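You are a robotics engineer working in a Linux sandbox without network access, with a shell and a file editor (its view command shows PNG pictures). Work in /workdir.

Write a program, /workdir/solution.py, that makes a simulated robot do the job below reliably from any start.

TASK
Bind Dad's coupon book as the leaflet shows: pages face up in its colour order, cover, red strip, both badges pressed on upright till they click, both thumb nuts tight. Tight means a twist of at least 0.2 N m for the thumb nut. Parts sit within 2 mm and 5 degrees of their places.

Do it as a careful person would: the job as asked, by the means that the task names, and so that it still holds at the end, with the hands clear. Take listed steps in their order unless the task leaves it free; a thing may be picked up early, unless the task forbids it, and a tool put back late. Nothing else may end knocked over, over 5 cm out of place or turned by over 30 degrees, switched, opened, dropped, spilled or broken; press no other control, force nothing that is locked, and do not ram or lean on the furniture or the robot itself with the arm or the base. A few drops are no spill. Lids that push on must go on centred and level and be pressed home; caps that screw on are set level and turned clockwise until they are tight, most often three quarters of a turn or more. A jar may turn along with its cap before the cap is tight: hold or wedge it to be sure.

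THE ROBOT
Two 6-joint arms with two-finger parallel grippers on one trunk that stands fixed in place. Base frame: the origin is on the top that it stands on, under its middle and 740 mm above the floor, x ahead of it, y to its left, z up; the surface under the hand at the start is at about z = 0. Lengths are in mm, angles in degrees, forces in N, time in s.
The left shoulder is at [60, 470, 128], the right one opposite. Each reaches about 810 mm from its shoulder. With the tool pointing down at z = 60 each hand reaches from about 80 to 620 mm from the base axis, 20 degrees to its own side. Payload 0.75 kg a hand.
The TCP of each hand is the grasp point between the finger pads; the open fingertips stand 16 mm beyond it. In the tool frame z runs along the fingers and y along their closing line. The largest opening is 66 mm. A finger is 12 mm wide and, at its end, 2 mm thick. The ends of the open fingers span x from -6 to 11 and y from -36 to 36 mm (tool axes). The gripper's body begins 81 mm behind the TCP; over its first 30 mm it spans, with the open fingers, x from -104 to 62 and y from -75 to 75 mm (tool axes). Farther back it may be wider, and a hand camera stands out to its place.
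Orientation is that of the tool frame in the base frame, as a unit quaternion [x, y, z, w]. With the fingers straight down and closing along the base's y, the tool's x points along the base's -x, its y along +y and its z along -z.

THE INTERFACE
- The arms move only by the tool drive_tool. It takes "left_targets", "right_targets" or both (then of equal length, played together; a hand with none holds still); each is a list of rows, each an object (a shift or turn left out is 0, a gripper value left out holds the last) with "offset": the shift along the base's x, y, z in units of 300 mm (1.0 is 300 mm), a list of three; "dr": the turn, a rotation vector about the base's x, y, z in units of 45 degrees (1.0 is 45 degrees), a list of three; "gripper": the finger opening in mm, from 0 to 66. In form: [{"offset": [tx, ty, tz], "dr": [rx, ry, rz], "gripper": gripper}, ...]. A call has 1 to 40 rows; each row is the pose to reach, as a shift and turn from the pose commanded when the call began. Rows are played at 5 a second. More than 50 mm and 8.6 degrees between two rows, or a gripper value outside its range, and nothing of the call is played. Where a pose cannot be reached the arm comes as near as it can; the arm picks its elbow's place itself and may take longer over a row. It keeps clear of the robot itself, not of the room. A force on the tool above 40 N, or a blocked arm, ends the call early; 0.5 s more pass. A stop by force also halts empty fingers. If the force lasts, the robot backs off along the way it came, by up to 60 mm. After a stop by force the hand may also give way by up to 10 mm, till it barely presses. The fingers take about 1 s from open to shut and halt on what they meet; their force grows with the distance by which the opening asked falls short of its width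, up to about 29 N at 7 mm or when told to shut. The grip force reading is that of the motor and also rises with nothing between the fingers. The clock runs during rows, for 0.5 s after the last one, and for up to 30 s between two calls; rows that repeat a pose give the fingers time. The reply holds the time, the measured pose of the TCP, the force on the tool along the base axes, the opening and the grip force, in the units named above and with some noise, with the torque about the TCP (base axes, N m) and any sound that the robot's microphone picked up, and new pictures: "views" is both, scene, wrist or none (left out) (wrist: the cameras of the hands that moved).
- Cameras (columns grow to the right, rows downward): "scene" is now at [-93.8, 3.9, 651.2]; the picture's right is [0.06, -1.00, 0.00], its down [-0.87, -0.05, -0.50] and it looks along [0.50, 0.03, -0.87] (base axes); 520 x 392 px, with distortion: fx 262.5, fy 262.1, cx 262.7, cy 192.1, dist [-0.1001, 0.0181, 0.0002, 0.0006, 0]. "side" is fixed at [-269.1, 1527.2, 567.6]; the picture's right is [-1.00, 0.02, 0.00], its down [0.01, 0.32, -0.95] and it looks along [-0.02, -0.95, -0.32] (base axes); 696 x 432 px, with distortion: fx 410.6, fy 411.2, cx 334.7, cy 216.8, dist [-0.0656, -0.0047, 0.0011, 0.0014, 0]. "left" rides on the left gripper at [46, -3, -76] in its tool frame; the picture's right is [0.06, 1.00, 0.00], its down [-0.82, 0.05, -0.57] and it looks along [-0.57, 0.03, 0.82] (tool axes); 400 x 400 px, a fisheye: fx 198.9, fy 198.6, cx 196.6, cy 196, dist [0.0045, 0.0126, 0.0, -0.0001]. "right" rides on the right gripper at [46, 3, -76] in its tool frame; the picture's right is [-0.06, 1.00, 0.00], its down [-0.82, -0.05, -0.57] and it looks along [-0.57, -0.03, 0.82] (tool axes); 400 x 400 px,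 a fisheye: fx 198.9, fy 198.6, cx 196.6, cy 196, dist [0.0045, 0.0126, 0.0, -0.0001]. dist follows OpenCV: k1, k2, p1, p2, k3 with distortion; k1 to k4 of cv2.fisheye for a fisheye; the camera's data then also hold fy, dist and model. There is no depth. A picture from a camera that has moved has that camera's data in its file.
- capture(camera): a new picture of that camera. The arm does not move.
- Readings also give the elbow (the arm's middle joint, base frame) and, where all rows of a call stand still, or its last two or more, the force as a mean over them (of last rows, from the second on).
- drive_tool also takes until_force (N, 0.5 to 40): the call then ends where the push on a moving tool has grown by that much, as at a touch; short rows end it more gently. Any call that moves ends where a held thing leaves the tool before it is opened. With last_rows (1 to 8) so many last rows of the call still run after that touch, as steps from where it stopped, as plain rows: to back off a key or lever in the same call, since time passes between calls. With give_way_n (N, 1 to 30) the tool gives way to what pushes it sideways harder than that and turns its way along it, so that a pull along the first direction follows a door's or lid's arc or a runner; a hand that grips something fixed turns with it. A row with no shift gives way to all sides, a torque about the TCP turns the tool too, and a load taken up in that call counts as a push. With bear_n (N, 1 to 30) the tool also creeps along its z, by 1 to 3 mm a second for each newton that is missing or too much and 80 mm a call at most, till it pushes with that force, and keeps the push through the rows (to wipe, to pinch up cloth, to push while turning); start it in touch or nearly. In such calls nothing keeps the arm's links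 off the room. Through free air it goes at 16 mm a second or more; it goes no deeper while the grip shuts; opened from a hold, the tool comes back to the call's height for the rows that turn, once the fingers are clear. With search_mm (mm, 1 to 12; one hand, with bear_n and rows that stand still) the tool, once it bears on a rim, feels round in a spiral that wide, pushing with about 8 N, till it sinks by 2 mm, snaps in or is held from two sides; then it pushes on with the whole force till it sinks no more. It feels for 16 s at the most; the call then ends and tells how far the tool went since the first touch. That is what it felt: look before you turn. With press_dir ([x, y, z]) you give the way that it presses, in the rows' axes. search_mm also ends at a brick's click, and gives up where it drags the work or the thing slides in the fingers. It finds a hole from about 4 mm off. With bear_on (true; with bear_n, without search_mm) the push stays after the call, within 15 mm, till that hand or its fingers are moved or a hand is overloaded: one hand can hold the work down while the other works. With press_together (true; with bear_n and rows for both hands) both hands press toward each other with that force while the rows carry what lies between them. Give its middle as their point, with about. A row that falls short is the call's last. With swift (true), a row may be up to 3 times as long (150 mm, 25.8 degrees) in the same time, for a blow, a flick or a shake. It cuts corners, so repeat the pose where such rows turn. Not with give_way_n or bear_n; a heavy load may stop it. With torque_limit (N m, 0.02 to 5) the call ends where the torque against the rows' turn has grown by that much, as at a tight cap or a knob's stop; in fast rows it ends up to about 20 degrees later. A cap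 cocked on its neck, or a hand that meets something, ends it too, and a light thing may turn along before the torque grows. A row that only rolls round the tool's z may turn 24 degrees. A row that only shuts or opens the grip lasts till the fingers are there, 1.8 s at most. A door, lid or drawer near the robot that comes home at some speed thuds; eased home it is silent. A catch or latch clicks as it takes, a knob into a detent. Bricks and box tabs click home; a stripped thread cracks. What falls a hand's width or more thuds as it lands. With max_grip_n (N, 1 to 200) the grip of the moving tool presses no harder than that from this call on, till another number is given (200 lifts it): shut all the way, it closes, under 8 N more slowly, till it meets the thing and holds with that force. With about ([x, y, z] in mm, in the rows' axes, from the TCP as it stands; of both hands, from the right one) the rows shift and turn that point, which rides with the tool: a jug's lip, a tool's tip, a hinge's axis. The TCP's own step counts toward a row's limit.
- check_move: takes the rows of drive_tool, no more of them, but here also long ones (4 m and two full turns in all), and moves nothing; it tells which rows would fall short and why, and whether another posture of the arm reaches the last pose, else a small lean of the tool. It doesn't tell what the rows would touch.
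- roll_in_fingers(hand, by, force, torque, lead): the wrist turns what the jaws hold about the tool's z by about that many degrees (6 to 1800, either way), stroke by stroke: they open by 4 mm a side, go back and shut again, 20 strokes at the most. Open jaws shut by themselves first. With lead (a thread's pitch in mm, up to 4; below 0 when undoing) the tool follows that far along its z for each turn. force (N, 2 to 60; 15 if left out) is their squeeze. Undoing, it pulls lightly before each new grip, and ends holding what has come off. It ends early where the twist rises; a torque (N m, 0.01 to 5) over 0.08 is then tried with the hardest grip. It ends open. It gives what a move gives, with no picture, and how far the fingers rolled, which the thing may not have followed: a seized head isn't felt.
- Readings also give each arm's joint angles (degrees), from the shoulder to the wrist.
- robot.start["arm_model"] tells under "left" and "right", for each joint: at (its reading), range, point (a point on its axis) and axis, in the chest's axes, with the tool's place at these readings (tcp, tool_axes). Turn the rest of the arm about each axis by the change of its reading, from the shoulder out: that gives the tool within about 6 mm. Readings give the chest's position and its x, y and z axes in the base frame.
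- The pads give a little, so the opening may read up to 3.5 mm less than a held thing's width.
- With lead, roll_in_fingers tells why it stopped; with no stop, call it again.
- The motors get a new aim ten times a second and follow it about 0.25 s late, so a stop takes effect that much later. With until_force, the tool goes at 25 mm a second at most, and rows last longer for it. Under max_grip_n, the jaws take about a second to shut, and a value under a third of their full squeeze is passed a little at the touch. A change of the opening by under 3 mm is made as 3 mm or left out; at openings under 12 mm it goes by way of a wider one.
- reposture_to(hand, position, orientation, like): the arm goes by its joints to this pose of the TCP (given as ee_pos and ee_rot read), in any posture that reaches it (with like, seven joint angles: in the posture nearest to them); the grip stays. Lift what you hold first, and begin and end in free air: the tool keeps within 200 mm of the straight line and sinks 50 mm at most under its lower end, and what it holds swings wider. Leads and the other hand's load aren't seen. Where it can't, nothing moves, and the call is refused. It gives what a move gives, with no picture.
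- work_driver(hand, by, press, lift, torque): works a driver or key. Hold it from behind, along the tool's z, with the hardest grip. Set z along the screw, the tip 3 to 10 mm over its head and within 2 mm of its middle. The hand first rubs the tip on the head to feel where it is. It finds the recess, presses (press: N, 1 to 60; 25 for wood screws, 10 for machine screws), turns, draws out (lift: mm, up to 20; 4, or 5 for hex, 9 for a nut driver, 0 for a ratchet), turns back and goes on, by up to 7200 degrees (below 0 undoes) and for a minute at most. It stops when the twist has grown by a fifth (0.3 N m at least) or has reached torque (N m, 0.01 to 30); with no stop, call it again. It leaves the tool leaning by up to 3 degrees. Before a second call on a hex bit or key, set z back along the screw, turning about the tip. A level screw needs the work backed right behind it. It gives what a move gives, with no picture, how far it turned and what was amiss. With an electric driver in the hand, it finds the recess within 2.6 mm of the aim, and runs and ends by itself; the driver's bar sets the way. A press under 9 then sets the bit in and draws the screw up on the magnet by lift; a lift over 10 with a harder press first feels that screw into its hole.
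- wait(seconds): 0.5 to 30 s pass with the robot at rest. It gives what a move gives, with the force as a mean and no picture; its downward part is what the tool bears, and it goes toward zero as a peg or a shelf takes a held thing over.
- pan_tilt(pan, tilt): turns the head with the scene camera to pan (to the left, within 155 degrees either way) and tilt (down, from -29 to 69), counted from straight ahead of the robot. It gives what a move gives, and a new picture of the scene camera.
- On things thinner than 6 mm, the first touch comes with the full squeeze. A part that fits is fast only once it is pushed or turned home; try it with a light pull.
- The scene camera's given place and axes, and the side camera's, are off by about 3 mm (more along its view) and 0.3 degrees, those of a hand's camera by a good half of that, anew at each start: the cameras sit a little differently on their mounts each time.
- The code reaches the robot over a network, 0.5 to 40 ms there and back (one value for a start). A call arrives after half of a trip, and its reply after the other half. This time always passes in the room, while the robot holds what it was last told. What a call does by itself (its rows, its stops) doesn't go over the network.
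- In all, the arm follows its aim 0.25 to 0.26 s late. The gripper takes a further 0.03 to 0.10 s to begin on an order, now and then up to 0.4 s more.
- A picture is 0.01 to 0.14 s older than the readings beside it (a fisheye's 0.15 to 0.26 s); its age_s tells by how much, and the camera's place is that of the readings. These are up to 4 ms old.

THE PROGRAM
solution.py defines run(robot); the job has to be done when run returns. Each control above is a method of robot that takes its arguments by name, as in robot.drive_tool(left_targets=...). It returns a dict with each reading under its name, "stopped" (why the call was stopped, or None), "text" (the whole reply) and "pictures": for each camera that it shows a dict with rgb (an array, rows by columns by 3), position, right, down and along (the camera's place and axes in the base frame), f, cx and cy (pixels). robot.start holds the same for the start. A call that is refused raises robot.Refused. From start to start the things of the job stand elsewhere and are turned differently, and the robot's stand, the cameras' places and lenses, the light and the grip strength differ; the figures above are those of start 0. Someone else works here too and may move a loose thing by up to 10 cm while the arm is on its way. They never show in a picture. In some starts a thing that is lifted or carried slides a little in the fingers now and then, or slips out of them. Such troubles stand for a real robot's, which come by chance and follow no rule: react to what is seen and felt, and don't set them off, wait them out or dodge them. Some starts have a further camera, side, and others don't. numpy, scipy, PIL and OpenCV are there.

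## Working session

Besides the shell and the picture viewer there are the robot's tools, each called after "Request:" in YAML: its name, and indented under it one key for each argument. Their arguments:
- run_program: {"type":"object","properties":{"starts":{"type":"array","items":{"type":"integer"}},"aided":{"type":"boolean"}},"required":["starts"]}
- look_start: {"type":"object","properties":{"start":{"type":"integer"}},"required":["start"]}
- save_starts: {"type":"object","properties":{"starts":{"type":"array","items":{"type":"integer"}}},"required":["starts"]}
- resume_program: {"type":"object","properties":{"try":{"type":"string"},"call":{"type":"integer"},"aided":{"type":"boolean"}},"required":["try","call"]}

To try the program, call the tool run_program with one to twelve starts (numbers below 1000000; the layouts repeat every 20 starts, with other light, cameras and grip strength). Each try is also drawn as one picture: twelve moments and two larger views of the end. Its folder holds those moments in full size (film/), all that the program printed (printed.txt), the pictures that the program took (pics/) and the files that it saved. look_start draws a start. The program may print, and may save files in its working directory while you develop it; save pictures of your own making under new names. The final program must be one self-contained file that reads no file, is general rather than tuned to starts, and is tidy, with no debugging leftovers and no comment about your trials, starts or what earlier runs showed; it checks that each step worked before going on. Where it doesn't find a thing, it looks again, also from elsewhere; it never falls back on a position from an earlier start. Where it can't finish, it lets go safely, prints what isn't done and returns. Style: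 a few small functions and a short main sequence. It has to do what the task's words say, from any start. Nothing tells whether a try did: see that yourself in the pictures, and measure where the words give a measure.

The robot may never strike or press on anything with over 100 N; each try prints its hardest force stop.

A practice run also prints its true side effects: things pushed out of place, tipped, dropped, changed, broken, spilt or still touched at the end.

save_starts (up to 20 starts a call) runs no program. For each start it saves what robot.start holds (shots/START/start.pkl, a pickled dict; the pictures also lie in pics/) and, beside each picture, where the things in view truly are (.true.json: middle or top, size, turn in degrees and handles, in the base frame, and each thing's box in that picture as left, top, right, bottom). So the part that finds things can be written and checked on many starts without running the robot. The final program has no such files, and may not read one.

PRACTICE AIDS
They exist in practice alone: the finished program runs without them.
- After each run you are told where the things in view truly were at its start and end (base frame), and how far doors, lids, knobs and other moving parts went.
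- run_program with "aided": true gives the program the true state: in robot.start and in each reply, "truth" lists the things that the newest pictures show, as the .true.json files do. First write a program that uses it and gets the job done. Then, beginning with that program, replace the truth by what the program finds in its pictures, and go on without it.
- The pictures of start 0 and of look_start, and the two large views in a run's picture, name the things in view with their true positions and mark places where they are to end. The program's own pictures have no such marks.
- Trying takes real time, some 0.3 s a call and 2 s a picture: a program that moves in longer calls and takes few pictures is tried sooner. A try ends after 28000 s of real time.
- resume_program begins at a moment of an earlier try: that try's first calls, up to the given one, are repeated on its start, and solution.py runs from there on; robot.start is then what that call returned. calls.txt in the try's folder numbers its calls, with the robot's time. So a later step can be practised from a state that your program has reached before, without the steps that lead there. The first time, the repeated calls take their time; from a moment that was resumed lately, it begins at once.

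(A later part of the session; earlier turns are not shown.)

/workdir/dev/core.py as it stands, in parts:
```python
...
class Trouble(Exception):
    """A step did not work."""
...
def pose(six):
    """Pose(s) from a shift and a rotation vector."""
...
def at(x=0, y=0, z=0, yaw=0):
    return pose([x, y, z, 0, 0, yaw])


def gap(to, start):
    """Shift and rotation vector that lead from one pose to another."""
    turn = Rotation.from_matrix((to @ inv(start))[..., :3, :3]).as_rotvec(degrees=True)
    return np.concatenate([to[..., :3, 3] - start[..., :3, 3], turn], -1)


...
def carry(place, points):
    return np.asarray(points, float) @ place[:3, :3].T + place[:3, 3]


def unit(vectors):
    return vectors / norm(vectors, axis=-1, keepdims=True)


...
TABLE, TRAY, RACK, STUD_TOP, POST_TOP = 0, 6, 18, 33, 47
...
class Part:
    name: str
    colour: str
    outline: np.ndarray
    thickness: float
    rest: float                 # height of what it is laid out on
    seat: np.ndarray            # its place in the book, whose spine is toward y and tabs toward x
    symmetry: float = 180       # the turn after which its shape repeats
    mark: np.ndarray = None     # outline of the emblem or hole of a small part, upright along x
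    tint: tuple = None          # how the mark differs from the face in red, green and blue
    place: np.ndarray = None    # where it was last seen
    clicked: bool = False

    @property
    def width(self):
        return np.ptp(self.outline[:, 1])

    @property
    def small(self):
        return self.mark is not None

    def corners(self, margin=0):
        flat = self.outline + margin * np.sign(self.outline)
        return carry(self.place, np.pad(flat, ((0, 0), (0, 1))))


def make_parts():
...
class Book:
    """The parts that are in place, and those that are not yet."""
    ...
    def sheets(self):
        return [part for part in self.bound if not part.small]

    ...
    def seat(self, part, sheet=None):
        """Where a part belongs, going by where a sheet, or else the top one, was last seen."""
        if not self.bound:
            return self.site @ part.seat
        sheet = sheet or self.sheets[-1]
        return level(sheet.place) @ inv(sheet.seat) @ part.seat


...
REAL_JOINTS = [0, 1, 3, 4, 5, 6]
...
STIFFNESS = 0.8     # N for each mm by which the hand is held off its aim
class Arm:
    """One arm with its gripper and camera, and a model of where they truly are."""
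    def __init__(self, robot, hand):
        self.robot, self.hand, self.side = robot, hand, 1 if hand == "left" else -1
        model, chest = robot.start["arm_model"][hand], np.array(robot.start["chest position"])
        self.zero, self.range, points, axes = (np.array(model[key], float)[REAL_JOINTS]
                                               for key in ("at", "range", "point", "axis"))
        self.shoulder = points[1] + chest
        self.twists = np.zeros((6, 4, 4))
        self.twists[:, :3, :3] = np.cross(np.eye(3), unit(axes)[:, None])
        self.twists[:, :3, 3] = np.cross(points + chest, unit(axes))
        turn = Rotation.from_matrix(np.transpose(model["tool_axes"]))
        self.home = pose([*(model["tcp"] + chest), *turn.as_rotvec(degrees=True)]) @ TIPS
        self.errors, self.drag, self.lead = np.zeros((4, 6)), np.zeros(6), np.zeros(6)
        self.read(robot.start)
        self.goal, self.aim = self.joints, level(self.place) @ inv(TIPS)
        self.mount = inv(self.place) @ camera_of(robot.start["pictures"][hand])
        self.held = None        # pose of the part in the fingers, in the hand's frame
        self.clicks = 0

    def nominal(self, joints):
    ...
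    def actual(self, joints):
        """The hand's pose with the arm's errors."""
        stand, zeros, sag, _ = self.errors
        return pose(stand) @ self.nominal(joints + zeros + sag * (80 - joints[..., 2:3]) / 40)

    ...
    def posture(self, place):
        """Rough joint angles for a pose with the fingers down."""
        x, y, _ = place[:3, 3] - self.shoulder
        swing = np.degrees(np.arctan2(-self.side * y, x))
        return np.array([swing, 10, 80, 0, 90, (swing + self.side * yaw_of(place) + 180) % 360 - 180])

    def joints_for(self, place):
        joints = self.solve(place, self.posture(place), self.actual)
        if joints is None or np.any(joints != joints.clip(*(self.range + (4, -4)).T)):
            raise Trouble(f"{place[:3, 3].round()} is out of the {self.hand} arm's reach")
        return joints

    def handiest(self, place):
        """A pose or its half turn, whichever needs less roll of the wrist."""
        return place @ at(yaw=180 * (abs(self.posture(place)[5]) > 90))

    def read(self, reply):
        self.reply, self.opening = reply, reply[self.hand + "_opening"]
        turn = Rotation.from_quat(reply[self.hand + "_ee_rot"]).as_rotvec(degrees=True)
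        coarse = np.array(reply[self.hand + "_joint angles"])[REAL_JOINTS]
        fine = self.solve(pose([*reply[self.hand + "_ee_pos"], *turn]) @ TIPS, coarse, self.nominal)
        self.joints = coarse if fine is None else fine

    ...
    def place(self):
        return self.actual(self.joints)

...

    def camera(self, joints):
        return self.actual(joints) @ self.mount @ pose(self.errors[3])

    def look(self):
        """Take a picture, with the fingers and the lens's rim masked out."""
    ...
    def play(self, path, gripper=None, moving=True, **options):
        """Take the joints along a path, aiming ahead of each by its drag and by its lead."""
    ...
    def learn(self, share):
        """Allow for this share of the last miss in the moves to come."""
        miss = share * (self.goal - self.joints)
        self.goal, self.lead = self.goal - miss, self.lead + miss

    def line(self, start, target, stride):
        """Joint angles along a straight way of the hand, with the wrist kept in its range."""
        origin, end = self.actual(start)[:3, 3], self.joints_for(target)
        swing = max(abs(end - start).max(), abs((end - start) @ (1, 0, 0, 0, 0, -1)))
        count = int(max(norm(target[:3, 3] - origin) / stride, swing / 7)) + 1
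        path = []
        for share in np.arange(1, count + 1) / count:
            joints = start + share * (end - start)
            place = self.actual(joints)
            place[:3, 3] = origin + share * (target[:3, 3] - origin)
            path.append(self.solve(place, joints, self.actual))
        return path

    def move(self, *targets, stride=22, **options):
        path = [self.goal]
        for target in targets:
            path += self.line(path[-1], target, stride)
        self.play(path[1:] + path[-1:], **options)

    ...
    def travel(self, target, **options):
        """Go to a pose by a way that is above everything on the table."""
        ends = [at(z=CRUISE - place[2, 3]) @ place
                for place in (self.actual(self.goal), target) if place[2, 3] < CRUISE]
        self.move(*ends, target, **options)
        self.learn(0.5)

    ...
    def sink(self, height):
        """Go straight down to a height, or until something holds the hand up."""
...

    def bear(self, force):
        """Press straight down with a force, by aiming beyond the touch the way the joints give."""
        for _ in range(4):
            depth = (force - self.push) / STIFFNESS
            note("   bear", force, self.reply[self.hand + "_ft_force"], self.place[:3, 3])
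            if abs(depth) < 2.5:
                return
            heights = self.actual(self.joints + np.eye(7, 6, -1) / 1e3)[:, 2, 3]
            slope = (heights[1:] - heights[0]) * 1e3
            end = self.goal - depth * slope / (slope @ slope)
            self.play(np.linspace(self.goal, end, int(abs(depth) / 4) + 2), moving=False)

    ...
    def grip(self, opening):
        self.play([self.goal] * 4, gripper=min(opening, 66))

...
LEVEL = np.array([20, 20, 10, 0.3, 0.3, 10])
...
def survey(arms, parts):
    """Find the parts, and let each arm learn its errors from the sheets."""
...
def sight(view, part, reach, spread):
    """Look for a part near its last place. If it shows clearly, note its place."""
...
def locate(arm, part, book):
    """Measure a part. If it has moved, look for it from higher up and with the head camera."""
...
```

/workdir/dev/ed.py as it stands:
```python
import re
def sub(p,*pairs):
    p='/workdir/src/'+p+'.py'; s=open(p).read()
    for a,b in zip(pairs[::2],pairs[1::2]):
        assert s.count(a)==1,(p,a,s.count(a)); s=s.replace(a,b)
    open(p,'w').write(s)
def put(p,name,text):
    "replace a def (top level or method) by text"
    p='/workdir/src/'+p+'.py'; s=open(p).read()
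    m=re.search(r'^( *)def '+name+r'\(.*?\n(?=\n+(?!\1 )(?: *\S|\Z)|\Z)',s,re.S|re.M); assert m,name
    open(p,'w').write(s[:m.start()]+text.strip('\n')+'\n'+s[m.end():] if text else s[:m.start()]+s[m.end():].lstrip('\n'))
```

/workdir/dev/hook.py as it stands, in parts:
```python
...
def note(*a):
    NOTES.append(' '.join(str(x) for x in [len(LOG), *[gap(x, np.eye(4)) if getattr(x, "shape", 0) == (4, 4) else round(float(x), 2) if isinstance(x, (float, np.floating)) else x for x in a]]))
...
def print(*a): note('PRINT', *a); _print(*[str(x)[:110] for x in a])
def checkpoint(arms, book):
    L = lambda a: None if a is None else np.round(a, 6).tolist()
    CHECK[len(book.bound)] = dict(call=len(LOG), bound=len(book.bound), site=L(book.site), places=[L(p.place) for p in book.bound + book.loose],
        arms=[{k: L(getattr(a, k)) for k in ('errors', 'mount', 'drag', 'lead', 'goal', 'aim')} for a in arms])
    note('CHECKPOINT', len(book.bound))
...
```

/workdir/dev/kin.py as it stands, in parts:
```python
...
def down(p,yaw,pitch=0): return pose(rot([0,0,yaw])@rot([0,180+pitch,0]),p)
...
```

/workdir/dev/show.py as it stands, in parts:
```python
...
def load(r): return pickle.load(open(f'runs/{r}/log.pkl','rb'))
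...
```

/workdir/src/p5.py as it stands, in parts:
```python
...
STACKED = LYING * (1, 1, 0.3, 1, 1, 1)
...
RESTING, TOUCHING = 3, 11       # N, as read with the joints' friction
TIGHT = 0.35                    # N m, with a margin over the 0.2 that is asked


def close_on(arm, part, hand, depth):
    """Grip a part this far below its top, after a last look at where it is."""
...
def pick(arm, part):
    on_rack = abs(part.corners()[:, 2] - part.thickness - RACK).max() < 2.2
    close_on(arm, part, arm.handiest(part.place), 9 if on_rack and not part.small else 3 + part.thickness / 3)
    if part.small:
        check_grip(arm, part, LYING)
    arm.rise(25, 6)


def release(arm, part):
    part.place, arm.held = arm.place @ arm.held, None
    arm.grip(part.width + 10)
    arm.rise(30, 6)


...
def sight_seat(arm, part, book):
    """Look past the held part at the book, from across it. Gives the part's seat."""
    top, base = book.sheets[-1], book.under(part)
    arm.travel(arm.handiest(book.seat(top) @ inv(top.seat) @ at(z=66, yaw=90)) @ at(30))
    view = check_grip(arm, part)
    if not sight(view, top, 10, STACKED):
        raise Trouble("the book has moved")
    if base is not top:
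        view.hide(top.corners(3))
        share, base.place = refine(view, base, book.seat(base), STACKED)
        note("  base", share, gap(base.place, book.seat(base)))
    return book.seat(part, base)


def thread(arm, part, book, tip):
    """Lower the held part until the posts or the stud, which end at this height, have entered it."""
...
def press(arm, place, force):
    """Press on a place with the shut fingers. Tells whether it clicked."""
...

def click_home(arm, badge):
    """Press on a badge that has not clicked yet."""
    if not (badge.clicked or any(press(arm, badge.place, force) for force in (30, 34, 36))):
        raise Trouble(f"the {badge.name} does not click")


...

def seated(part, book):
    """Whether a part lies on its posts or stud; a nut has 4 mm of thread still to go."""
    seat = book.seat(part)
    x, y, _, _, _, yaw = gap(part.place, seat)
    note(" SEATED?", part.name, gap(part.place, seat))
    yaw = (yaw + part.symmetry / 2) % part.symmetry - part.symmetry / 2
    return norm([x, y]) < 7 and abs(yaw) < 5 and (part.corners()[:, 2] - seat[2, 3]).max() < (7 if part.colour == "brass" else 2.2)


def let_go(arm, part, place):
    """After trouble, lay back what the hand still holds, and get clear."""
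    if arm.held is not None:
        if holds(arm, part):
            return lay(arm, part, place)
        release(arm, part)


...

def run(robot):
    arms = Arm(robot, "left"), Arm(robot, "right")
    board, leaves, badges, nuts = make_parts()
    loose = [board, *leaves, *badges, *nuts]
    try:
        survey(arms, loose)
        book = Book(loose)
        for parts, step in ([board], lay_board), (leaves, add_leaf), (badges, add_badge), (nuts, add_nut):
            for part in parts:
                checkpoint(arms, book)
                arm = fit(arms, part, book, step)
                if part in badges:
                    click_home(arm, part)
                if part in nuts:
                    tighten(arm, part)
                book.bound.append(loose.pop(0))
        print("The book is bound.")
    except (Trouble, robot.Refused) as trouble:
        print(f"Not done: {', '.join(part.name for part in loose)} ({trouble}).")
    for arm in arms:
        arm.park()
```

View /workdir/runs/026_start9/film.png

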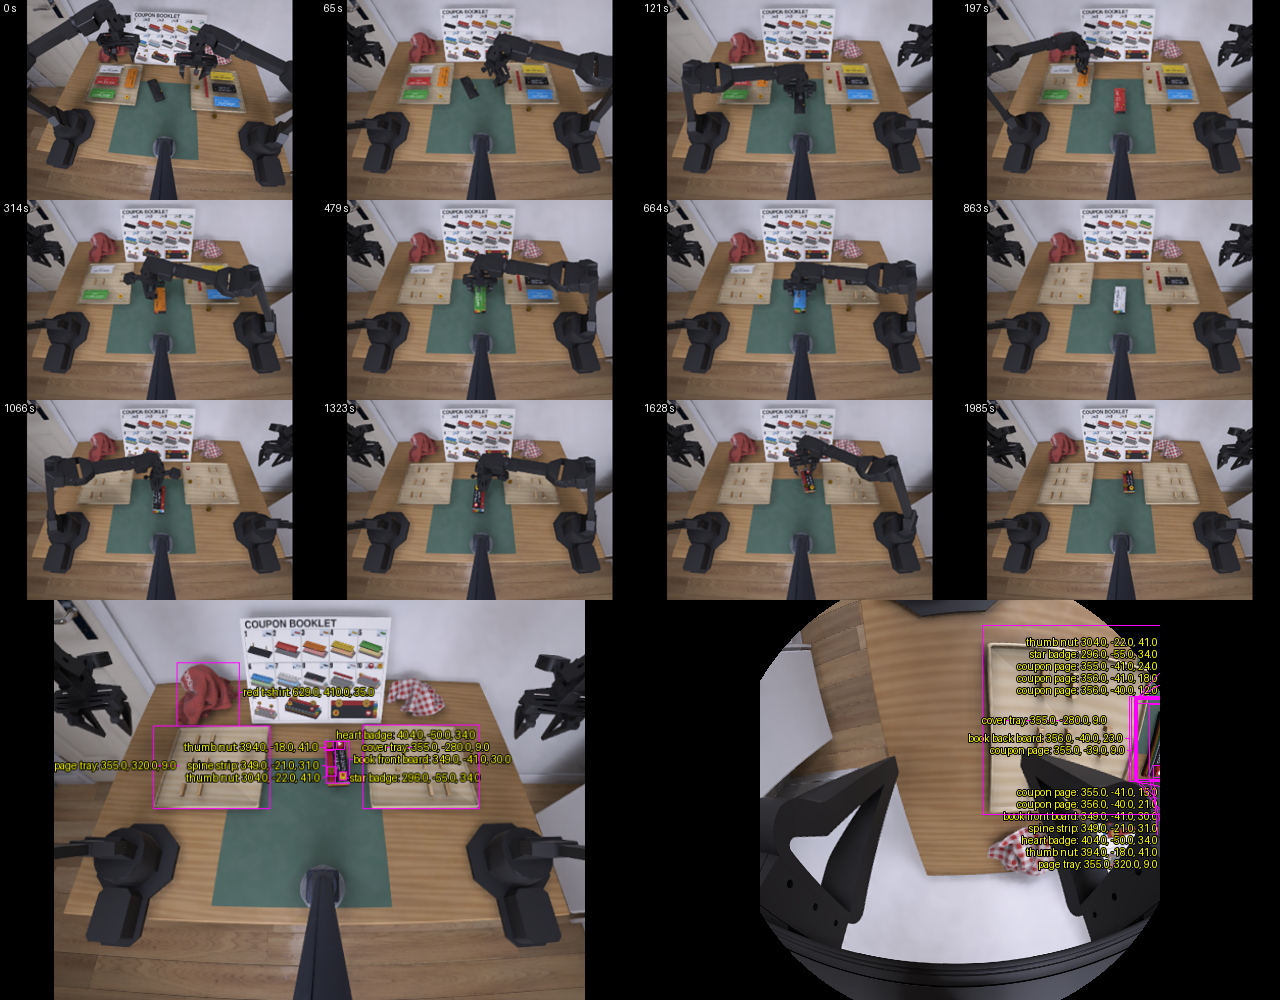

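View /workdir/v/a.png

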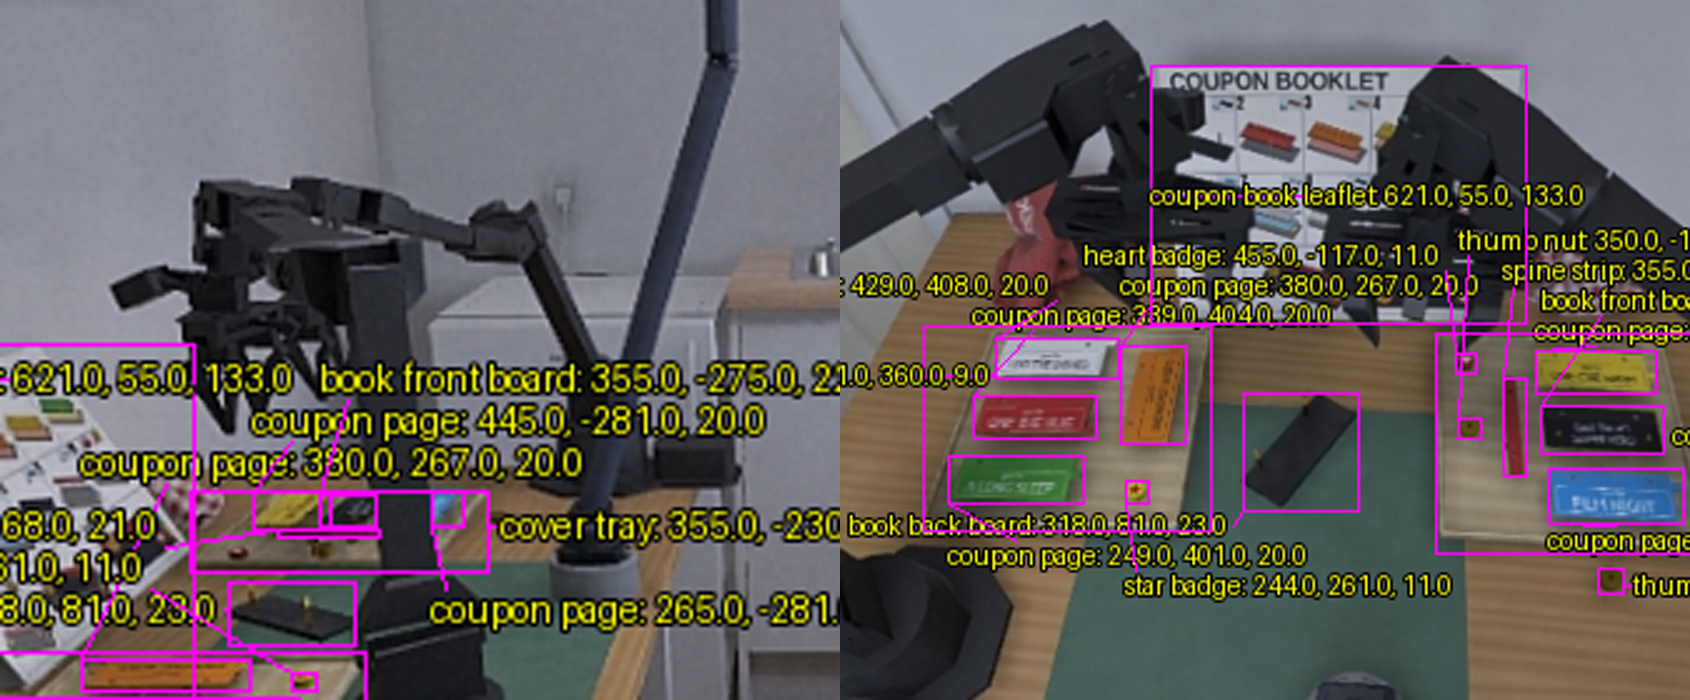

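```bash
cd /workdir; cat > dev/t23.py <<'EOF'
import pickle,sys; sys.path.insert(0,'dev')
from core import *
import core
np.set_printoptions(precision=1,suppress=True,linewidth=200)
class R: start=pickle.load(open('shots/9/start.pkl','rb'))
L,Rr=Arm(R,'left'),Arm(R,'right')
print(L.range.tolist()); print(np.array(R.start['arm_model']['left']['point'])[REAL_JOINTS]-R.start['arm_model']['left']['tcp'])
def cap(a,b,r0,r1,n=10): return np.linspace([*a,r0],[*b,r1],n)
def hand(o): return np.vstack([cap((0,s*o/2,0),(0,s*(o/2+30),70),5,30) for s in(1,-1)]+[cap((0,-50,100),(0,50,100),33,33),cap((-46,0,95),(-30,0,100),20,20),cap((30,0,150),(85,0,125),25,25),cap((0,0,100),(0,0,260),40,45)])
def clear(P,Q,o=40):
    a,b=hand(0),hand(o); return (norm(carry(P,a[:,:3])[:,None]-carry(Q,b[:,:3]),axis=2)-a[:,3:]-b[:,3]).min()
book=at(235,0,0,180)
for arm in L,Rr:
  for px in -45,45:
    nut=book@at(px,20,41); spot_=book@at(-np.sign(px)*52,-12,38)
    away=unit((spot_-nut)[:2,3]); home=unit((arm.shoulder-spot_[:3,3])[:2])
    for tilt in 35,45:
      for w in 0.7,1.5,100:
        d=unit(w*away+home); az=np.degrees(np.arctan2(d[1],d[0])); out=[]
        for roll in 0,90,180,-90:
            P=at(*spot_[:3,3],az)@pose([0,0,0,0,tilt,0])@at(yaw=roll)
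            c=min(clear(P,nut@at(z=z,yaw=y)) for y in range(0,360,20) for z in (0,30))
            h=hand(0); low=(carry(P,h[20:,:3])[:,2]-h[20:,3]).min()
            try: j=arm.joints_for(P)[3:].round()
            except Trouble: j=None
            out.append(f'{roll}: {c:.0f} low {low:.0f} {j}')
        print(arm.hand,px,tilt,w,' | '.join(out))
EOF
python3 dev/t23.py
```

```text
[[-175.0, 175.0], [-104.0, 70.0], [2.0, 178.0], [-175.0, 175.0], [-105.0, 126.0], [-175.0, 175.0]]
[[-236.5  277.5 -187.1]
 [-236.5  277.5 -139.1]
 [-190.7  223.7  158.5]
 [ -62.2   72.8  186. ]
 [   2.    -2.6  199.8]
 [   0.9   -1.2   95. ]]
left -45 35 0.7 0: -5 low 67 [ -42.   26. -115.] | 90: -22 low 58 [-42.  26. -25.] | 180: -30 low 69 [-42.  26.  65.] | -90: -22 low 58 [-42.  26. 155.]
left -45 35 1.5 0: -4 low 67 [ -46.   35. -100.] | 90: -21 low 58 [-46.  35. -11.] | 180: -30 low 69 [-46.  35.  79.] | -90: -21 low 58 [-46.  35. 169.]
left -45 35 100 0: -3 low 67 [-43.  52. -83.] | 90: -20 low 58 [-43.  52.   7.] | 180: -29 low 69 [-43.  52.  97.] | -90: -20 low 58 None
left -45 45 0.7 0: 12 low 41 [-80.  23. -76.] | 90: -4 low 40 [-80.  23.  13.] | 180: -6 low 53 [-80.  23. 103.] | -90: -4 low 40 None
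left -45 45 1.5 0: 13 low 41 [-71.  34. -74.] | 90: -2 low 40 [-71.  34.  16.] | 180: -5 low 53 [-71.  34. 106.] | -90: -2 low 40 None
left -45 45 100 0: 14 low 41 [-58.  54. -69.] | 90: -1 low 40 [-58.  54.  21.] | 180: -3 low 53 [-58.  54. 111.] | -90: -1 low 40 None
left 45 35 0.7 0: -8 low 67 [ 42.  39. 102.] | 90: -25 low 58 [  42.   39. -168.] | 180: -31 low 69 [ 42.  39. -78.] | -90: -25 low 58 [42. 39. 12.]
left 45 35 1.5 0: -5 low 67 [40. 59. 84.] | 90: -22 low 58 None | 180: -30 low 69 [ 40.  59. -96.] | -90: -22 low 58 [40. 59. -6.]
left 45 35 100 0: -3 low 67 [33. 88. 64.] | 90: -20 low 58 [ 33.  88. 154.] | 180: -29 low 69 [  32.   88. -116.] | -90: -20 low 58 [ 32.  88. -26.]
left 45 45 0.7 0: 4 low 41 [65. 37. 80.] | 90: -12 low 40 None | 180: -11 low 53 [  65.   37. -100.] | -90: -12 low 40 [ 65.  37. -10.]
left 45 45 1.5 0: 11 low 41 [53. 60. 72.] | 90: -4 low 40 None | 180: -7 low 53 [  53.   60. -108.] | -90: -4 low 40 [ 53.  60. -18.]
left 45 45 100 0: 14 low 41 [41. 93. 61.] | 90: -1 low 40 [ 41.  93. 151.] | 180: -3 low 53 [  40.   93. -119.] | -90: -1 low 40 [ 41.  93. -29.]
right -45 35 0.7 0: -6 low 67 [ -44.   37. -102.] | 90: -23 low 58 [-44.  37. 168.] | 180: -30 low 69 [-43.  37.  78.] | -90: -23 low 58 [-44.  37. -12.]
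right -45 35 1.5 0: -4 low 67 [-42.  56. -84.] | 90: -21 low 58 None | 180: -30 low 69 [-42.  56.  96.] | -90: -21 low 58 [-42.  56.   6.]
right -45 35 100 0: -3 low 67 [-34.  83. -65.] | 90: -20 low 58 [ -34.   83. -155.] | 180: -29 low 69 [-34.  83. 115.] | -90: -20 low 58 [-34.  83.  25.]
right -45 45 0.7 0: 4 low 41 [-67.  36. -78.] | 90: -12 low 40 None | 180: -12 low 53 [-67.  36. 102.] | -90: -12 low 40 [-67.  36.  12.]
right -45 45 1.5 0: 13 low 41 [-55.  57. -71.] | 90: -3 low 40 None | 180: -4 low 53 [-55.  57. 109.] | -90: -3 low 40 [-55.  57.  19.]
right -45 45 100 0: 14 low 41 [-42.  88. -61.] | 90: -1 low 40 [ -42.   88. -151.] | 180: -3 low 53 [-42.  88. 119.] | -90: -1 low 40 [-42.  88.  29.]
right 45 35 0.7 0: -33 low 67 [41. 46. 99.] | 90: -28 low 58 [41. 46.  9.] | 180: -33 low 69 [ 41.  46. -81.] | -90: -33 low 58 [  41.   46. -171.]
right 45 35 1.5 0: -5 low 67 [34. 86. 70.] | 90: -21 low 58 [ 34.  87. -20.] | 180: -30 low 69 [  34.   86. -110.] | -90: -21 low 58 [ 34.  86. 160.]
right 45 35 100 0: -3 low 67 None | 90: -20 low 58 None | 180: -29 low 69 None | -90: -20 low 58 None
right 45 45 0.7 0: -23 low 41 [59. 45. 81.] | 90: -26 low 40 [59. 45. -9.] | 180: -26 low 53 [ 59.  45. -99.] | -90: -26 low 40 None
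right 45 45 1.5 0: 10 low 41 [42. 91. 67.] | 90: -5 low 40 [ 42.  91. -23.] | 180: -6 low 53 [  42.   91. -113.] | -90: -5 low 40 [ 42.  91. 157.]
right 45 45 100 0: 14 low 41 None | 90: -1 low 40 None | 180: -3 low 53 None | -90: -1 low 40 None
```

```bash
cd /workdir; sed -i 's/for y in range(0,360,20) for z/for y in np.arange(-50,51,10)+(180 if px<0 else 0) for z/; s/for tilt in 35,45/for tilt in 30,35,40/; s/for w in 0.7,1.5,100/for w in 1,2/; s/for roll in 0,90,180,-90/for roll in 0,180/; s/home=unit((arm.shoulder-spot_\[:3,3\])\[:2\])/home=np.array([0,arm.side])/' dev/t23.py; python3 dev/t23.py | tail -24
```

```text
left -45 30 1 0: 11 low 79 [ -28.   29. -132.] | 180: -2 low 77 [-27.  29.  48.]
left -45 30 2 0: 12 low 79 [ -35.   37. -112.] | 180: -4 low 77 [-34.  37.  68.]
left -45 35 1 0: 17 low 67 [ -41.   24. -118.] | 180: 5 low 69 [-41.  24.  61.]
left -45 35 2 0: 19 low 67 [ -46.   35. -101.] | 180: 5 low 69 [-46.  35.  79.]
left -45 40 1 0: 23 low 54 [-60.  21. -99.] | 180: 13 low 61 [-59.  21.  80.]
left -45 40 2 0: 27 low 54 [-58.  33. -88.] | 180: 15 low 61 [-58.  33.  92.]
left 45 30 1 0: 11 low 79 [34. 59. 89.] | 180: -2 low 77 [ 34.  59. -91.]
left 45 30 2 0: 12 low 79 [32. 69. 80.] | 180: -4 low 77 [  32.   69. -100.]
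left 45 35 1 0: 17 low 67 [40. 59. 83.] | 180: 5 low 69 [ 40.  59. -96.]
left 45 35 2 0: 19 low 67 [38. 70. 76.] | 180: 5 low 69 [  38.   70. -104.]
left 45 40 1 0: 23 low 54 [47. 60. 78.] | 180: 13 low 61 [  47.   60. -102.]
left 45 40 2 0: 27 low 54 [43. 71. 71.] | 180: 15 low 61 [  43.   71. -108.]
right -45 30 1 0: 6 low 79 [ -34.   42. -108.] | 180: -5 low 77 [-34.  43.  72.]
right -45 30 2 0: 13 low 79 [-34.  60. -86.] | 180: -7 low 77 [-34.  60.  94.]
right -45 35 1 0: 13 low 67 [-44.  40. -99.] | 180: 5 low 69 [-44.  40.  81.]
right -45 35 2 0: 22 low 67 [-41.  60. -81.] | 180: 5 low 69 [-40.  60.  99.]
right -45 40 1 0: 20 low 54 [-54.  39. -88.] | 180: 16 low 61 [-54.  39.  92.]
right -45 40 2 0: 31 low 54 [-47.  61. -75.] | 180: 18 low 61 [-47.  61. 105.]
right 45 30 1 0: 6 low 79 [31. 75. 80.] | 180: -5 low 77 [  31.   75. -100.]
right 45 30 2 0: 13 low 79 [27. 95. 64.] | 180: -7 low 77 [  27.   95. -116.]
right 45 35 1 0: 13 low 67 [36. 76. 76.] | 180: 5 low 69 [  36.   76. -104.]
right 45 35 2 0: 22 low 67 [31. 98. 64.] | 180: 5 low 69 [  31.   98. -116.]
right 45 40 1 0: 20 low 54 [41. 77. 73.] | 180: 16 low 61 [  41.   77. -107.]
right 45 40 2 0: 31 low 54 [ 36. 102.  64.] | 180: 18 low 61 [  36.  102. -116.]
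```

```bash
cd /workdir; grep -E "sink|bear|roll" runs/026_start9/notes.txt | cut -c1-120 | sed -n '1,100p'
```

```text
10    sink 14.73 -0.69 3.7
11    sink 1.65 0.23 4.6
25    sink 9.34 0.34 3.7
27    sink 8.36 0.25 4.3
28    sink 6.75 7.0 15.8
29    bear 3 [-5.8, -11.7, 9.8] [282.03  -7.67  44.01]
30    bear 3 [-1.3, -2.9, 5.2] [281.93  -7.58  43.91]
31    bear 3 [0.0, 1.1, 4.6] [281.93  -7.48  43.91]
43    sink 16.56 1.32 1.7
44    sink 3.43 2.18 4.1
46    bear 10 [1.7, 3.8, 4.3] [283.75  -7.18  46.14]
47    bear 10 [-1.1, -1.9, 9.4] [283.75  -7.21  46.14]
47   rolling [283.75  -7.21  46.14] [-1.1, -1.9, 9.4] [0.11, 0.16, -0.04] -159.69
48   rolled [282.96  -7.21  44.92] [-2.3, -6.3, 6.7] [0.38, 0.05, 0.0] 160.37
48    bear 3 [-2.3, -6.3, 6.7] [282.96  -7.21  44.92]
49    bear 3 [-2.9, -6.7, 3.5] [282.96  -7.41  44.92]
57    sink 17.45 2.16 2.3
58    sink 4.11 2.83 4.4
60    bear 10 [1.1, 2.2, 4.2] [283.9   -7.49  44.96]
61    bear 10 [0.9, 2.7, 9.2] [283.9   -7.49  44.86]
61   rolling [283.9   -7.49  44.86] [0.9, 2.7, 9.2] [0.01, 0.19, -0.01] -159.87
62   rolled [283.08  -7.91  43.21] [2.1, 4.3, 7.9] [-0.17, 0.13, 0.06] 160.34
62    bear 3 [2.1, 4.3, 7.9] [283.08  -7.91  43.21]
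63    bear 3 [-4.8, -10.9, 1.2] [282.83  -8.95  43.52]
71    sink 15.85 0.62 0.9
72    sink 4.11 2.88 4.8
74    bear 10 [1.5, 1.7, 3.1] [283.6  -11.1   44.01]
75    bear 10 [-1.0, -2.0, 11.3] [283.63 -11.09  43.8 ]
75   rolling [283.63 -11.09  43.8 ] [-1.0, -2.0, 11.3] [0.2, 0.1, -0.02] -159.32
76   rolled [283.71 -10.17  42.4 ] [-0.1, -0.5, 8.9] [0.16, 0.03, 0.01] 160.46
76    bear 3 [-0.1, -0.5, 8.9] [283.71 -10.17  42.4 ]
77    bear 3 [-2.2, -4.9, 3.4] [283.7  -10.32  42.4 ]
85    sink 17.61 2.55 3.9
86    sink 3.68 2.62 4.8
88    bear 10 [0.0, -2.2, 1.6] [283.7  -10.44  42.62]
89    bear 10 [-2.4, -5.7, 11.3] [283.73 -10.43  42.51]
89   rolling [283.73 -10.43  42.51] [-2.4, -5.7, 11.3] [0.42, -0.09, -0.04] -159.77
90   rolled [283.48 -10.74  41.19] [-3.3, -6.8, 8.6] [0.47, 0.03, 0.0] 160.63
90    bear 3 [-3.3, -6.8, 8.6] [283.48 -10.74  41.19]
91    bear 3 [-4.7, -9.0, 1.9] [283.37 -10.88  41.19]
99    sink 15.92 0.91 2.8
100    sink 3.88 2.87 4.3
102    bear 10 [0.2, 0.1, 3.5] [284.65 -11.06  42.41]
103    bear 10 [3.8, 7.3, 13.1] [284.78 -11.05  42.3 ]
104    bear 10 [1.8, 2.6, 10.1] [284.78 -11.05  42.3 ]
104   rolling [284.78 -11.05  42.3 ] [1.8, 2.6, 10.1] [-0.05, 0.11, -0.01] -159.32
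105   rolled [284.2  -11.09  41.2 ] [-4.5, -10.6, 4.4] [0.33, -0.06, 0.05] 160.42
105    bear 3 [-4.5, -10.6, 4.4] [284.2  -11.09  41.2 ]
114    sink 14.54 -0.6 4.3
115    sink 1.6 0.46 5.0
117    bear 10 [-4.8, -8.6, 0.9] [283.2  -14.56  39.57]
118    bear 10 [2.2, 4.9, 12.0] [283.2  -14.56  39.47]
119    bear 10 [-4.2, -8.5, 7.7] [283.2  -14.56  39.47]
120    bear 10 [2.6, 4.4, 12.8] [283.2  -14.56  39.47]
121   rolling [283.3  -14.56  39.47] [-3.5, -6.9, 7.1] [0.54, -0.02, -0.06] -159.53
122   rolled [284.08 -16.41  38.67] [-4.3, -8.9, 7.0] [0.24, 0.1, 0.04] 160.4
122    bear 3 [-4.3, -8.9, 7.0] [284.08 -16.41  38.67]
123    bear 3 [-4.1, -8.7, 4.5] [284.08 -16.41  38.67]
132    sink 15.04 -0.06 5.2
133    sink 1.79 0.7 3.8
135    bear 10 [0.7, 1.1, 4.3] [283.89 -15.58  42.28]
136    bear 10 [3.3, 7.5, 14.3] [283.89 -15.58  42.18]
137    bear 10 [0.3, 0.9, 8.7] [283.89 -15.48  42.18]
137   rolling [283.89 -15.48  42.18] [0.3, 0.9, 8.7] [-0.3, 0.02, 0.01] -159.24
138   rolled [284.37 -15.58  41.71] [-3.6, -6.8, -1.2] [0.3, -0.17, -0.14] 12.99
138    bear 3 [-3.6, -6.8, -1.2] [284.37 -15.58  41.71]
139    bear 3 [-2.4, -4.6, 7.8] [284.51 -15.28  41.61]
140    bear 3 [-3.9, -8.3, 2.2] [284.51 -15.18  41.61]
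148    sink 14.23 -0.98 0.4
150    bear 15 [1.4, 3.7, 5.6] [283.6  -16.45  42.96]
151    bear 15 [-1.9, -2.5, 14.4] [283.6  -16.55  42.76]
151   rolling [283.6  -16.55  42.76] [-1.9, -2.5, 14.4] [0.25, 0.06, 0.13] -160.38
152   rolled [292.53 -17.05  42.42] [7.1, 8.0, 14.2] [0.14, -0.08, 0.32] -72.13
152    bear 3 [7.1, 8.0, 14.2] [292.53 -17.05  42.42]
153    bear 3 [6.5, 6.9, 4.5] [291.74 -17.44  42.31]
160    sink 14.42 -0.5 2.8
161    sink 2.29 1.37 3.8
163    bear 18 [0.5, 1.1, 3.2] [290.94 -18.31  40.62]
164    bear 18 [3.7, 7.2, 19.9] [290.88 -18.38  39.41]
164   rolling [290.88 -18.38  39.41] [3.7, 7.2, 19.9] [-0.19, 0.27, 0.1] -160.27
165   rolled [299.5  -24.31  37.28] [6.8, 5.7, 20.2] [-0.6, 0.24, 0.33] -71.93
165    bear 3 [6.8, 5.7, 20.2] [299.5  -24.31  37.28]
166    bear 3 [-1.1, -6.4, 1.8] [299.26 -23.71  37.42]
173    sink 14.23 -0.66 4.2
174    sink 1.7 0.82 4.9
176    bear 22 [-1.5, -3.8, 3.4] [299.67 -24.93  40.35]
177    bear 22 [-1.8, -1.1, 19.6] [299.35 -25.18  37.14]
178    bear 22 [5.3, 10.0, 25.4] [299.35 -25.28  37.04]
179    bear 22 [-2.9, -6.5, 16.2] [299.35 -25.31  37.13]
180   rolling [299.25 -25.48  37.04] [6.8, 11.3, 27.6] [-0.39, 0.1, 0.01] -160.31
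181   rolled [299.47 -25.91  37.03] [-2.1, -3.7, 1.0] [0.27, -0.2, -0.03] -155.98
181    bear 3 [-2.1, -3.7, 1.0] [299.47 -25.91  37.03]
182    bear 3 [3.5, 6.1, 9.9] [299.67 -25.72  36.89]
183    bear 3 [5.2, 9.7, 3.1] [300.45 -24.65  36.9 ]
194    sink 15.17 -0.23 4.5
195    sink 1.55 0.15 4.9
232    sink 15.22 -0.09 3.3
233    sink 1.69 0.38 5.1
244    sink 8.8 -0.2 4.4
245    sink 2.26 2.07 4.4
```

```bash
cd /workdir; PYTHONPATH=$PYTHONPATH:dev python3 - <<'EOF'
from ed import *
put('p3','bear','''
    def bear(self, force):
        """Press straight down with a force, by aiming beyond the touch the way that the joints give."""
        depth = (force - self.push) / STIFFNESS
        heights = self.actual(self.joints + np.eye(7, 6, -1) / 1e3)[:, 2, 3]
        slope = (heights[1:] - heights[0]) * 1e3
        end = self.goal - depth * slope / (slope @ slope)
        self.play(np.linspace(self.goal, end, int(abs(depth) / 4) + 2), moving=False)
        note("   bear", force, self.reply[self.hand + "_ft_force"], self.place[:3, 3])
''')
sub('p3','''        swing = max(abs(end - start).max(), abs((end - start) @ (1, 0, 0, 0, 0, -1)))
''','''        tenths = self.actual(np.linspace(start, end, 11))
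        swing = max(*abs(end - start), *norm(gap(tenths[1:], tenths[:-1])[:, 3:], axis=1) * 10)
''',
'''    def camera(self, joints):''','''    @property
    def torque(self):
        return self.reply[self.hand + "_torque"][2]

    def camera(self, joints):''',
'''    def handiest(self, place):
        """A pose or its half turn, whichever needs less roll of the wrist."""
        return place @ at(yaw=180 * (abs(self.posture(place)[5]) > 90))
''','''    def wrist(self, place):
        """How far anticlockwise of its middle the wrist is at a pose."""
        return self.side * self.posture(place)[5]

    def handiest(self, place):
        """A pose or its half turn, whichever needs less roll of the wrist."""
        return place @ at(yaw=180 * (abs(self.wrist(place)) > 90))
''',
"        self.clicks = 0\n","        self.clicks, self.other = 0, None\n")
s=open('src/p5.py').read()
s=s[:s.index('def click_home')]+'''def click_home(arm, badge, book):
    """Press on a badge that has not clicked yet."""
    for force in 28, 32, 35:
        badge.clicked = badge.clicked or press(arm, badge.place, force)
    if not badge.clicked:
        raise Trouble(f"the {badge.name} does not click")


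def add_nut(arm, nut, book):
    """Set a nut on its post and start it on the thread."""
    thread(arm, nut, book, POST_TOP)
    arm.sink(book.sheets[-1].place[2, 3] + 3)
    arm.roll(WRIST_END + arm.wrist(arm.place), 15)
    arm.bear(RESTING)
    release(arm, nut)
    locate(arm, nut, book)


def take_nut(arm, nut, wrist):
    """Grip a nut on its post with the wrist this far anticlockwise."""
    hand = at(*nut.place[:3, 3])
    close_on(arm, nut, hand @ at(yaw=wrist - arm.wrist(hand)), 7)


def spin(arm, nut):
    """Give a nut one stroke of the wrist, pressing the book down. Tells whether it has met the strip."""
    take_nut(arm, nut, WRIST_END)
    arm.bear(TOUCHING)
    arm.roll(2 * WRIST_END, 15, torque_limit=SNUG)
    snug, height = arm.reply["stopped"], nut.place[2, 3]
    note("  rolled", arm.place[:3, 3], arm.reply[arm.hand + "_ft_force"], arm.torque, arm.joints[5])
    arm.bear(RESTING)
    release(arm, nut)
    nut.place = at(*nut.place[:2, 3], height - 0.6 * (not snug))
    return snug


def steady(arm, badge, away):
    """Hold the book down by a badge, with the hand leaning away from the other one."""
    x, y = 1.2 * away + (0, arm.side)
    lean = at(yaw=np.degrees(np.arctan2(y, x))) @ pose([0, 0, 0, 0, 42, 0])
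    arm.move(*(at(*badge.place[:3, 3]) @ lean @ at(z=back) for back in (120, 35)))
    arm.learn(0.7)
    if not sight(arm.look(), badge, 25, LEVEL * (1, 1, 1, 5, 5, 1)):
        raise Trouble("the book has moved")
    arm.move(at(z=7) @ at(*badge.place[:3, 3]) @ lean, stride=5, gripper=0)
    arm.sink(badge.place[2, 3] - 15)
    arm.bear(TOUCHING)
    note("  steadied", gap(arm.place, badge.place), arm.joints)


def twist(arm, nut, badge):
    """Twist a nut while the other hand holds the book by the far badge. Tells whether it got tight."""
    x, y = away = unit(gap(badge.place, nut.place)[:2])
    facing = arm.wrist(at(*nut.place[:3, 3], np.degrees(np.arctan2(-y, -x))))
    take_nut(arm, nut, np.clip(facing + 35, 80 - WRIST_END, WRIST_END))
    try:
        steady(arm.other, badge, away)
        torques = []
        while len(torques) < 16 and sum(torque > TIGHT for torque in torques) < 2:
            arm.roll(5, 3)
            torques.append(arm.torque)
        note("  twisted", torques)
        arm.grip(nut.width + 10)
    finally:
        arm.other.move(arm.other.actual(arm.other.goal) @ at(z=100), stride=10)
        arm.other.park()
    release(arm, nut)
    return torques[-1] > TIGHT


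def tighten(arm, nut, book):
    """Spin a nut down onto the strip, then twist it tight."""
    badge = next(part for part in book.bound if part.small and part.seat[0, 3] * nut.seat[0, 3] < 0)
    for _ in range(14):
        if spin(arm, nut):
            locate(arm, badge, book)
            if twist(arm, nut, badge):
                return
    raise Trouble(f"the {nut.name} does not get tight")


'''+s[s.index('def seated'):]
open('src/p5.py','w').write(s)
sub('p5','TIGHT = 0.35                    # N m, with a margin over the 0.2 that is asked\n','SNUG, TIGHT = 0.12, 0.36        # N m, with room for the wrist\'s friction over the 0.2 that is asked\nWRIST_END = 165\n',
'sight(view, top, 10, STACKED)','sight(view, top, 20, STACKED)')
put('p5','fit','''
def fit(arms, part, book, add, fasten):
    """Add a part to the book, see that it sits in its place, and fasten it."""
    for attempt in range(5):
        arm, origin = min(arms, key=lambda arm: norm(arm.shoulder - part.place[:3, 3])), part.place
        note("=====", part.name, arm.hand, arm.reply["clock"])
        try:
            arm.other.park()
            if book.bound and (attempt or arm.parked):
                locate(arm, book.sheets[-1], book)
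            locate(arm, part, book)
            if not seated(part, book):
                origin = part.place
                pick(arm, part)
                add(arm, part, book)
            if seated(part, book):
                return fasten and fasten(arm, part, book)
        except Trouble as trouble:
            print(f"{part.name}: {trouble}")
            let_go(arm, part, origin)
    raise Trouble(f"the {part.name} does not get into its place")
''')
put('p5','run','''
def run(robot):
    left, right = arms = Arm(robot, "left"), Arm(robot, "right")
    left.other, right.other = right, left
    board, leaves, badges, nuts = make_parts()
    loose = [board, *leaves, *badges, *nuts]
    try:
        survey(arms, loose)
        book = Book(loose)
        for parts, add, fasten in (([board], lay_board, None), (leaves, add_leaf, None),
                                   (badges, add_badge, click_home), (nuts, add_nut, tighten)):
            for part in parts:
                checkpoint(arms, book)
                fit(arms, part, book, add, fasten)
                book.bound.append(loose.pop(0))
        print("The book is bound.")
    except (Trouble, robot.Refused) as trouble:
        print(f"Not done: {', '.join(part.name for part in loose)} ({trouble}).")
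    for arm in arms:
        arm.park()
''')
put('p3','park','''
    @property
    def parked(self):
        return norm(gap(self.place, self.rest)[:3]) < 40

    def park(self):
        if not self.parked:
            self.travel(self.rest, gripper=66)
''')
sub('p3','''        self.twists = np.zeros((6, 4, 4))
''','''        self.rest = at(*self.shoulder[:2], 214) @ at(240)
        self.twists = np.zeros((6, 4, 4))
''')
EOF
python3 dev/resume.py 025_start9 11; python3 -c "import solution"
```

```text
resume at call 521
```

Request:
resume_program:
  try: "025_start9"
  call: 521
  aided: true

```text
start 9: the program ran to its end; ended at 1991 s after 359 calls; force stops 0; side effects: none; picture: runs/027_start9/film.png
truly, at the start (base frame, mm): book back board middle [321.0, 70.0, 23.0], turned -154.0 degrees; coupon page middle [355.0, 364.0, 20.0], turned -90.0 degrees; coupon page middle [391.0, 225.0, 20.0], turned 0.0 degrees; coupon page middle [445.0, -331.0, 20.0], turned -90.0 degrees; coupon page middle [265.0, 364.0, 20.0], turned -90.0 degrees; coupon page middle [265.0, -331.0, 20.0], turned -90.0 degrees; coupon page middle [445.0, 364.0, 20.0], turned -90.0 degrees; book front board middle [355.0, -325.0, 22.0], turned -90.0 degrees; spine strip middle [355.0, -218.0, 21.0], turned 0.0 degrees; star badge middle [255.0, 225.0, 11.0], turned -90.0 degrees; thumb nut middle [179.0, -251.0, 7.0], turned 107.0 degrees; heart badge middle [455.0, -167.0, 11.0], turned -90.0 degrees; thumb nut middle [350.0, -167.0, 13.0], turned -90.0 degrees; cover tray middle [355.0, -280.0, 9.0], turned -90.0 degrees; page tray middle [355.0, 320.0, 9.0], turned -90.0 degrees; coupon book leaflet middle [615.0, 20.0, 133.0], turned -90.0 degrees
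truly, at the end (base frame, mm): book back board middle [239.0, -10.0, 23.0], turned 171.0 degrees; coupon page middle [239.0, -10.0, 9.0], turned 172.0 degrees; coupon page middle [238.0, -10.0, 12.0], turned 171.0 degrees; coupon page middle [239.0, -10.0, 15.0], turned 171.0 degrees; coupon page middle [239.0, -10.0, 18.0], turned 171.0 degrees; coupon page middle [238.0, -10.0, 21.0], turned 172.0 degrees; coupon page middle [239.0, -10.0, 24.0], turned 171.0 degrees; book front board middle [245.0, -11.0, 30.0], turned 171.0 degrees; spine strip middle [241.0, -31.0, 31.0], turned 171.0 degrees; star badge middle [300.0, -7.0, 34.0], turned 171.0 degrees; thumb nut middle [286.0, -38.0, 41.0], turned 84.0 degrees; heart badge middle [193.0, 9.0, 34.0], turned 172.0 degrees; thumb nut middle [197.0, -24.0, 41.0], turned -116.0 degrees; page tray middle [355.0, 320.0, 9.0], turned -90.0 degrees; cover tray middle [355.0, -280.0, 9.0], turned -90.0 degrees; red t-shirt middle [629.0, 410.0, 35.0], its own corners (two of the hem, then the upper outer ends) [[548.0, 415.0, 2.0], [624.0, 433.0, 1.0], [645.0, 312.0, 1.0], [568.0, 483.0, 3.0]], the middle of its top edge [721.0, 357.0, 2.0], 17% lying open
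The book is bound.
```

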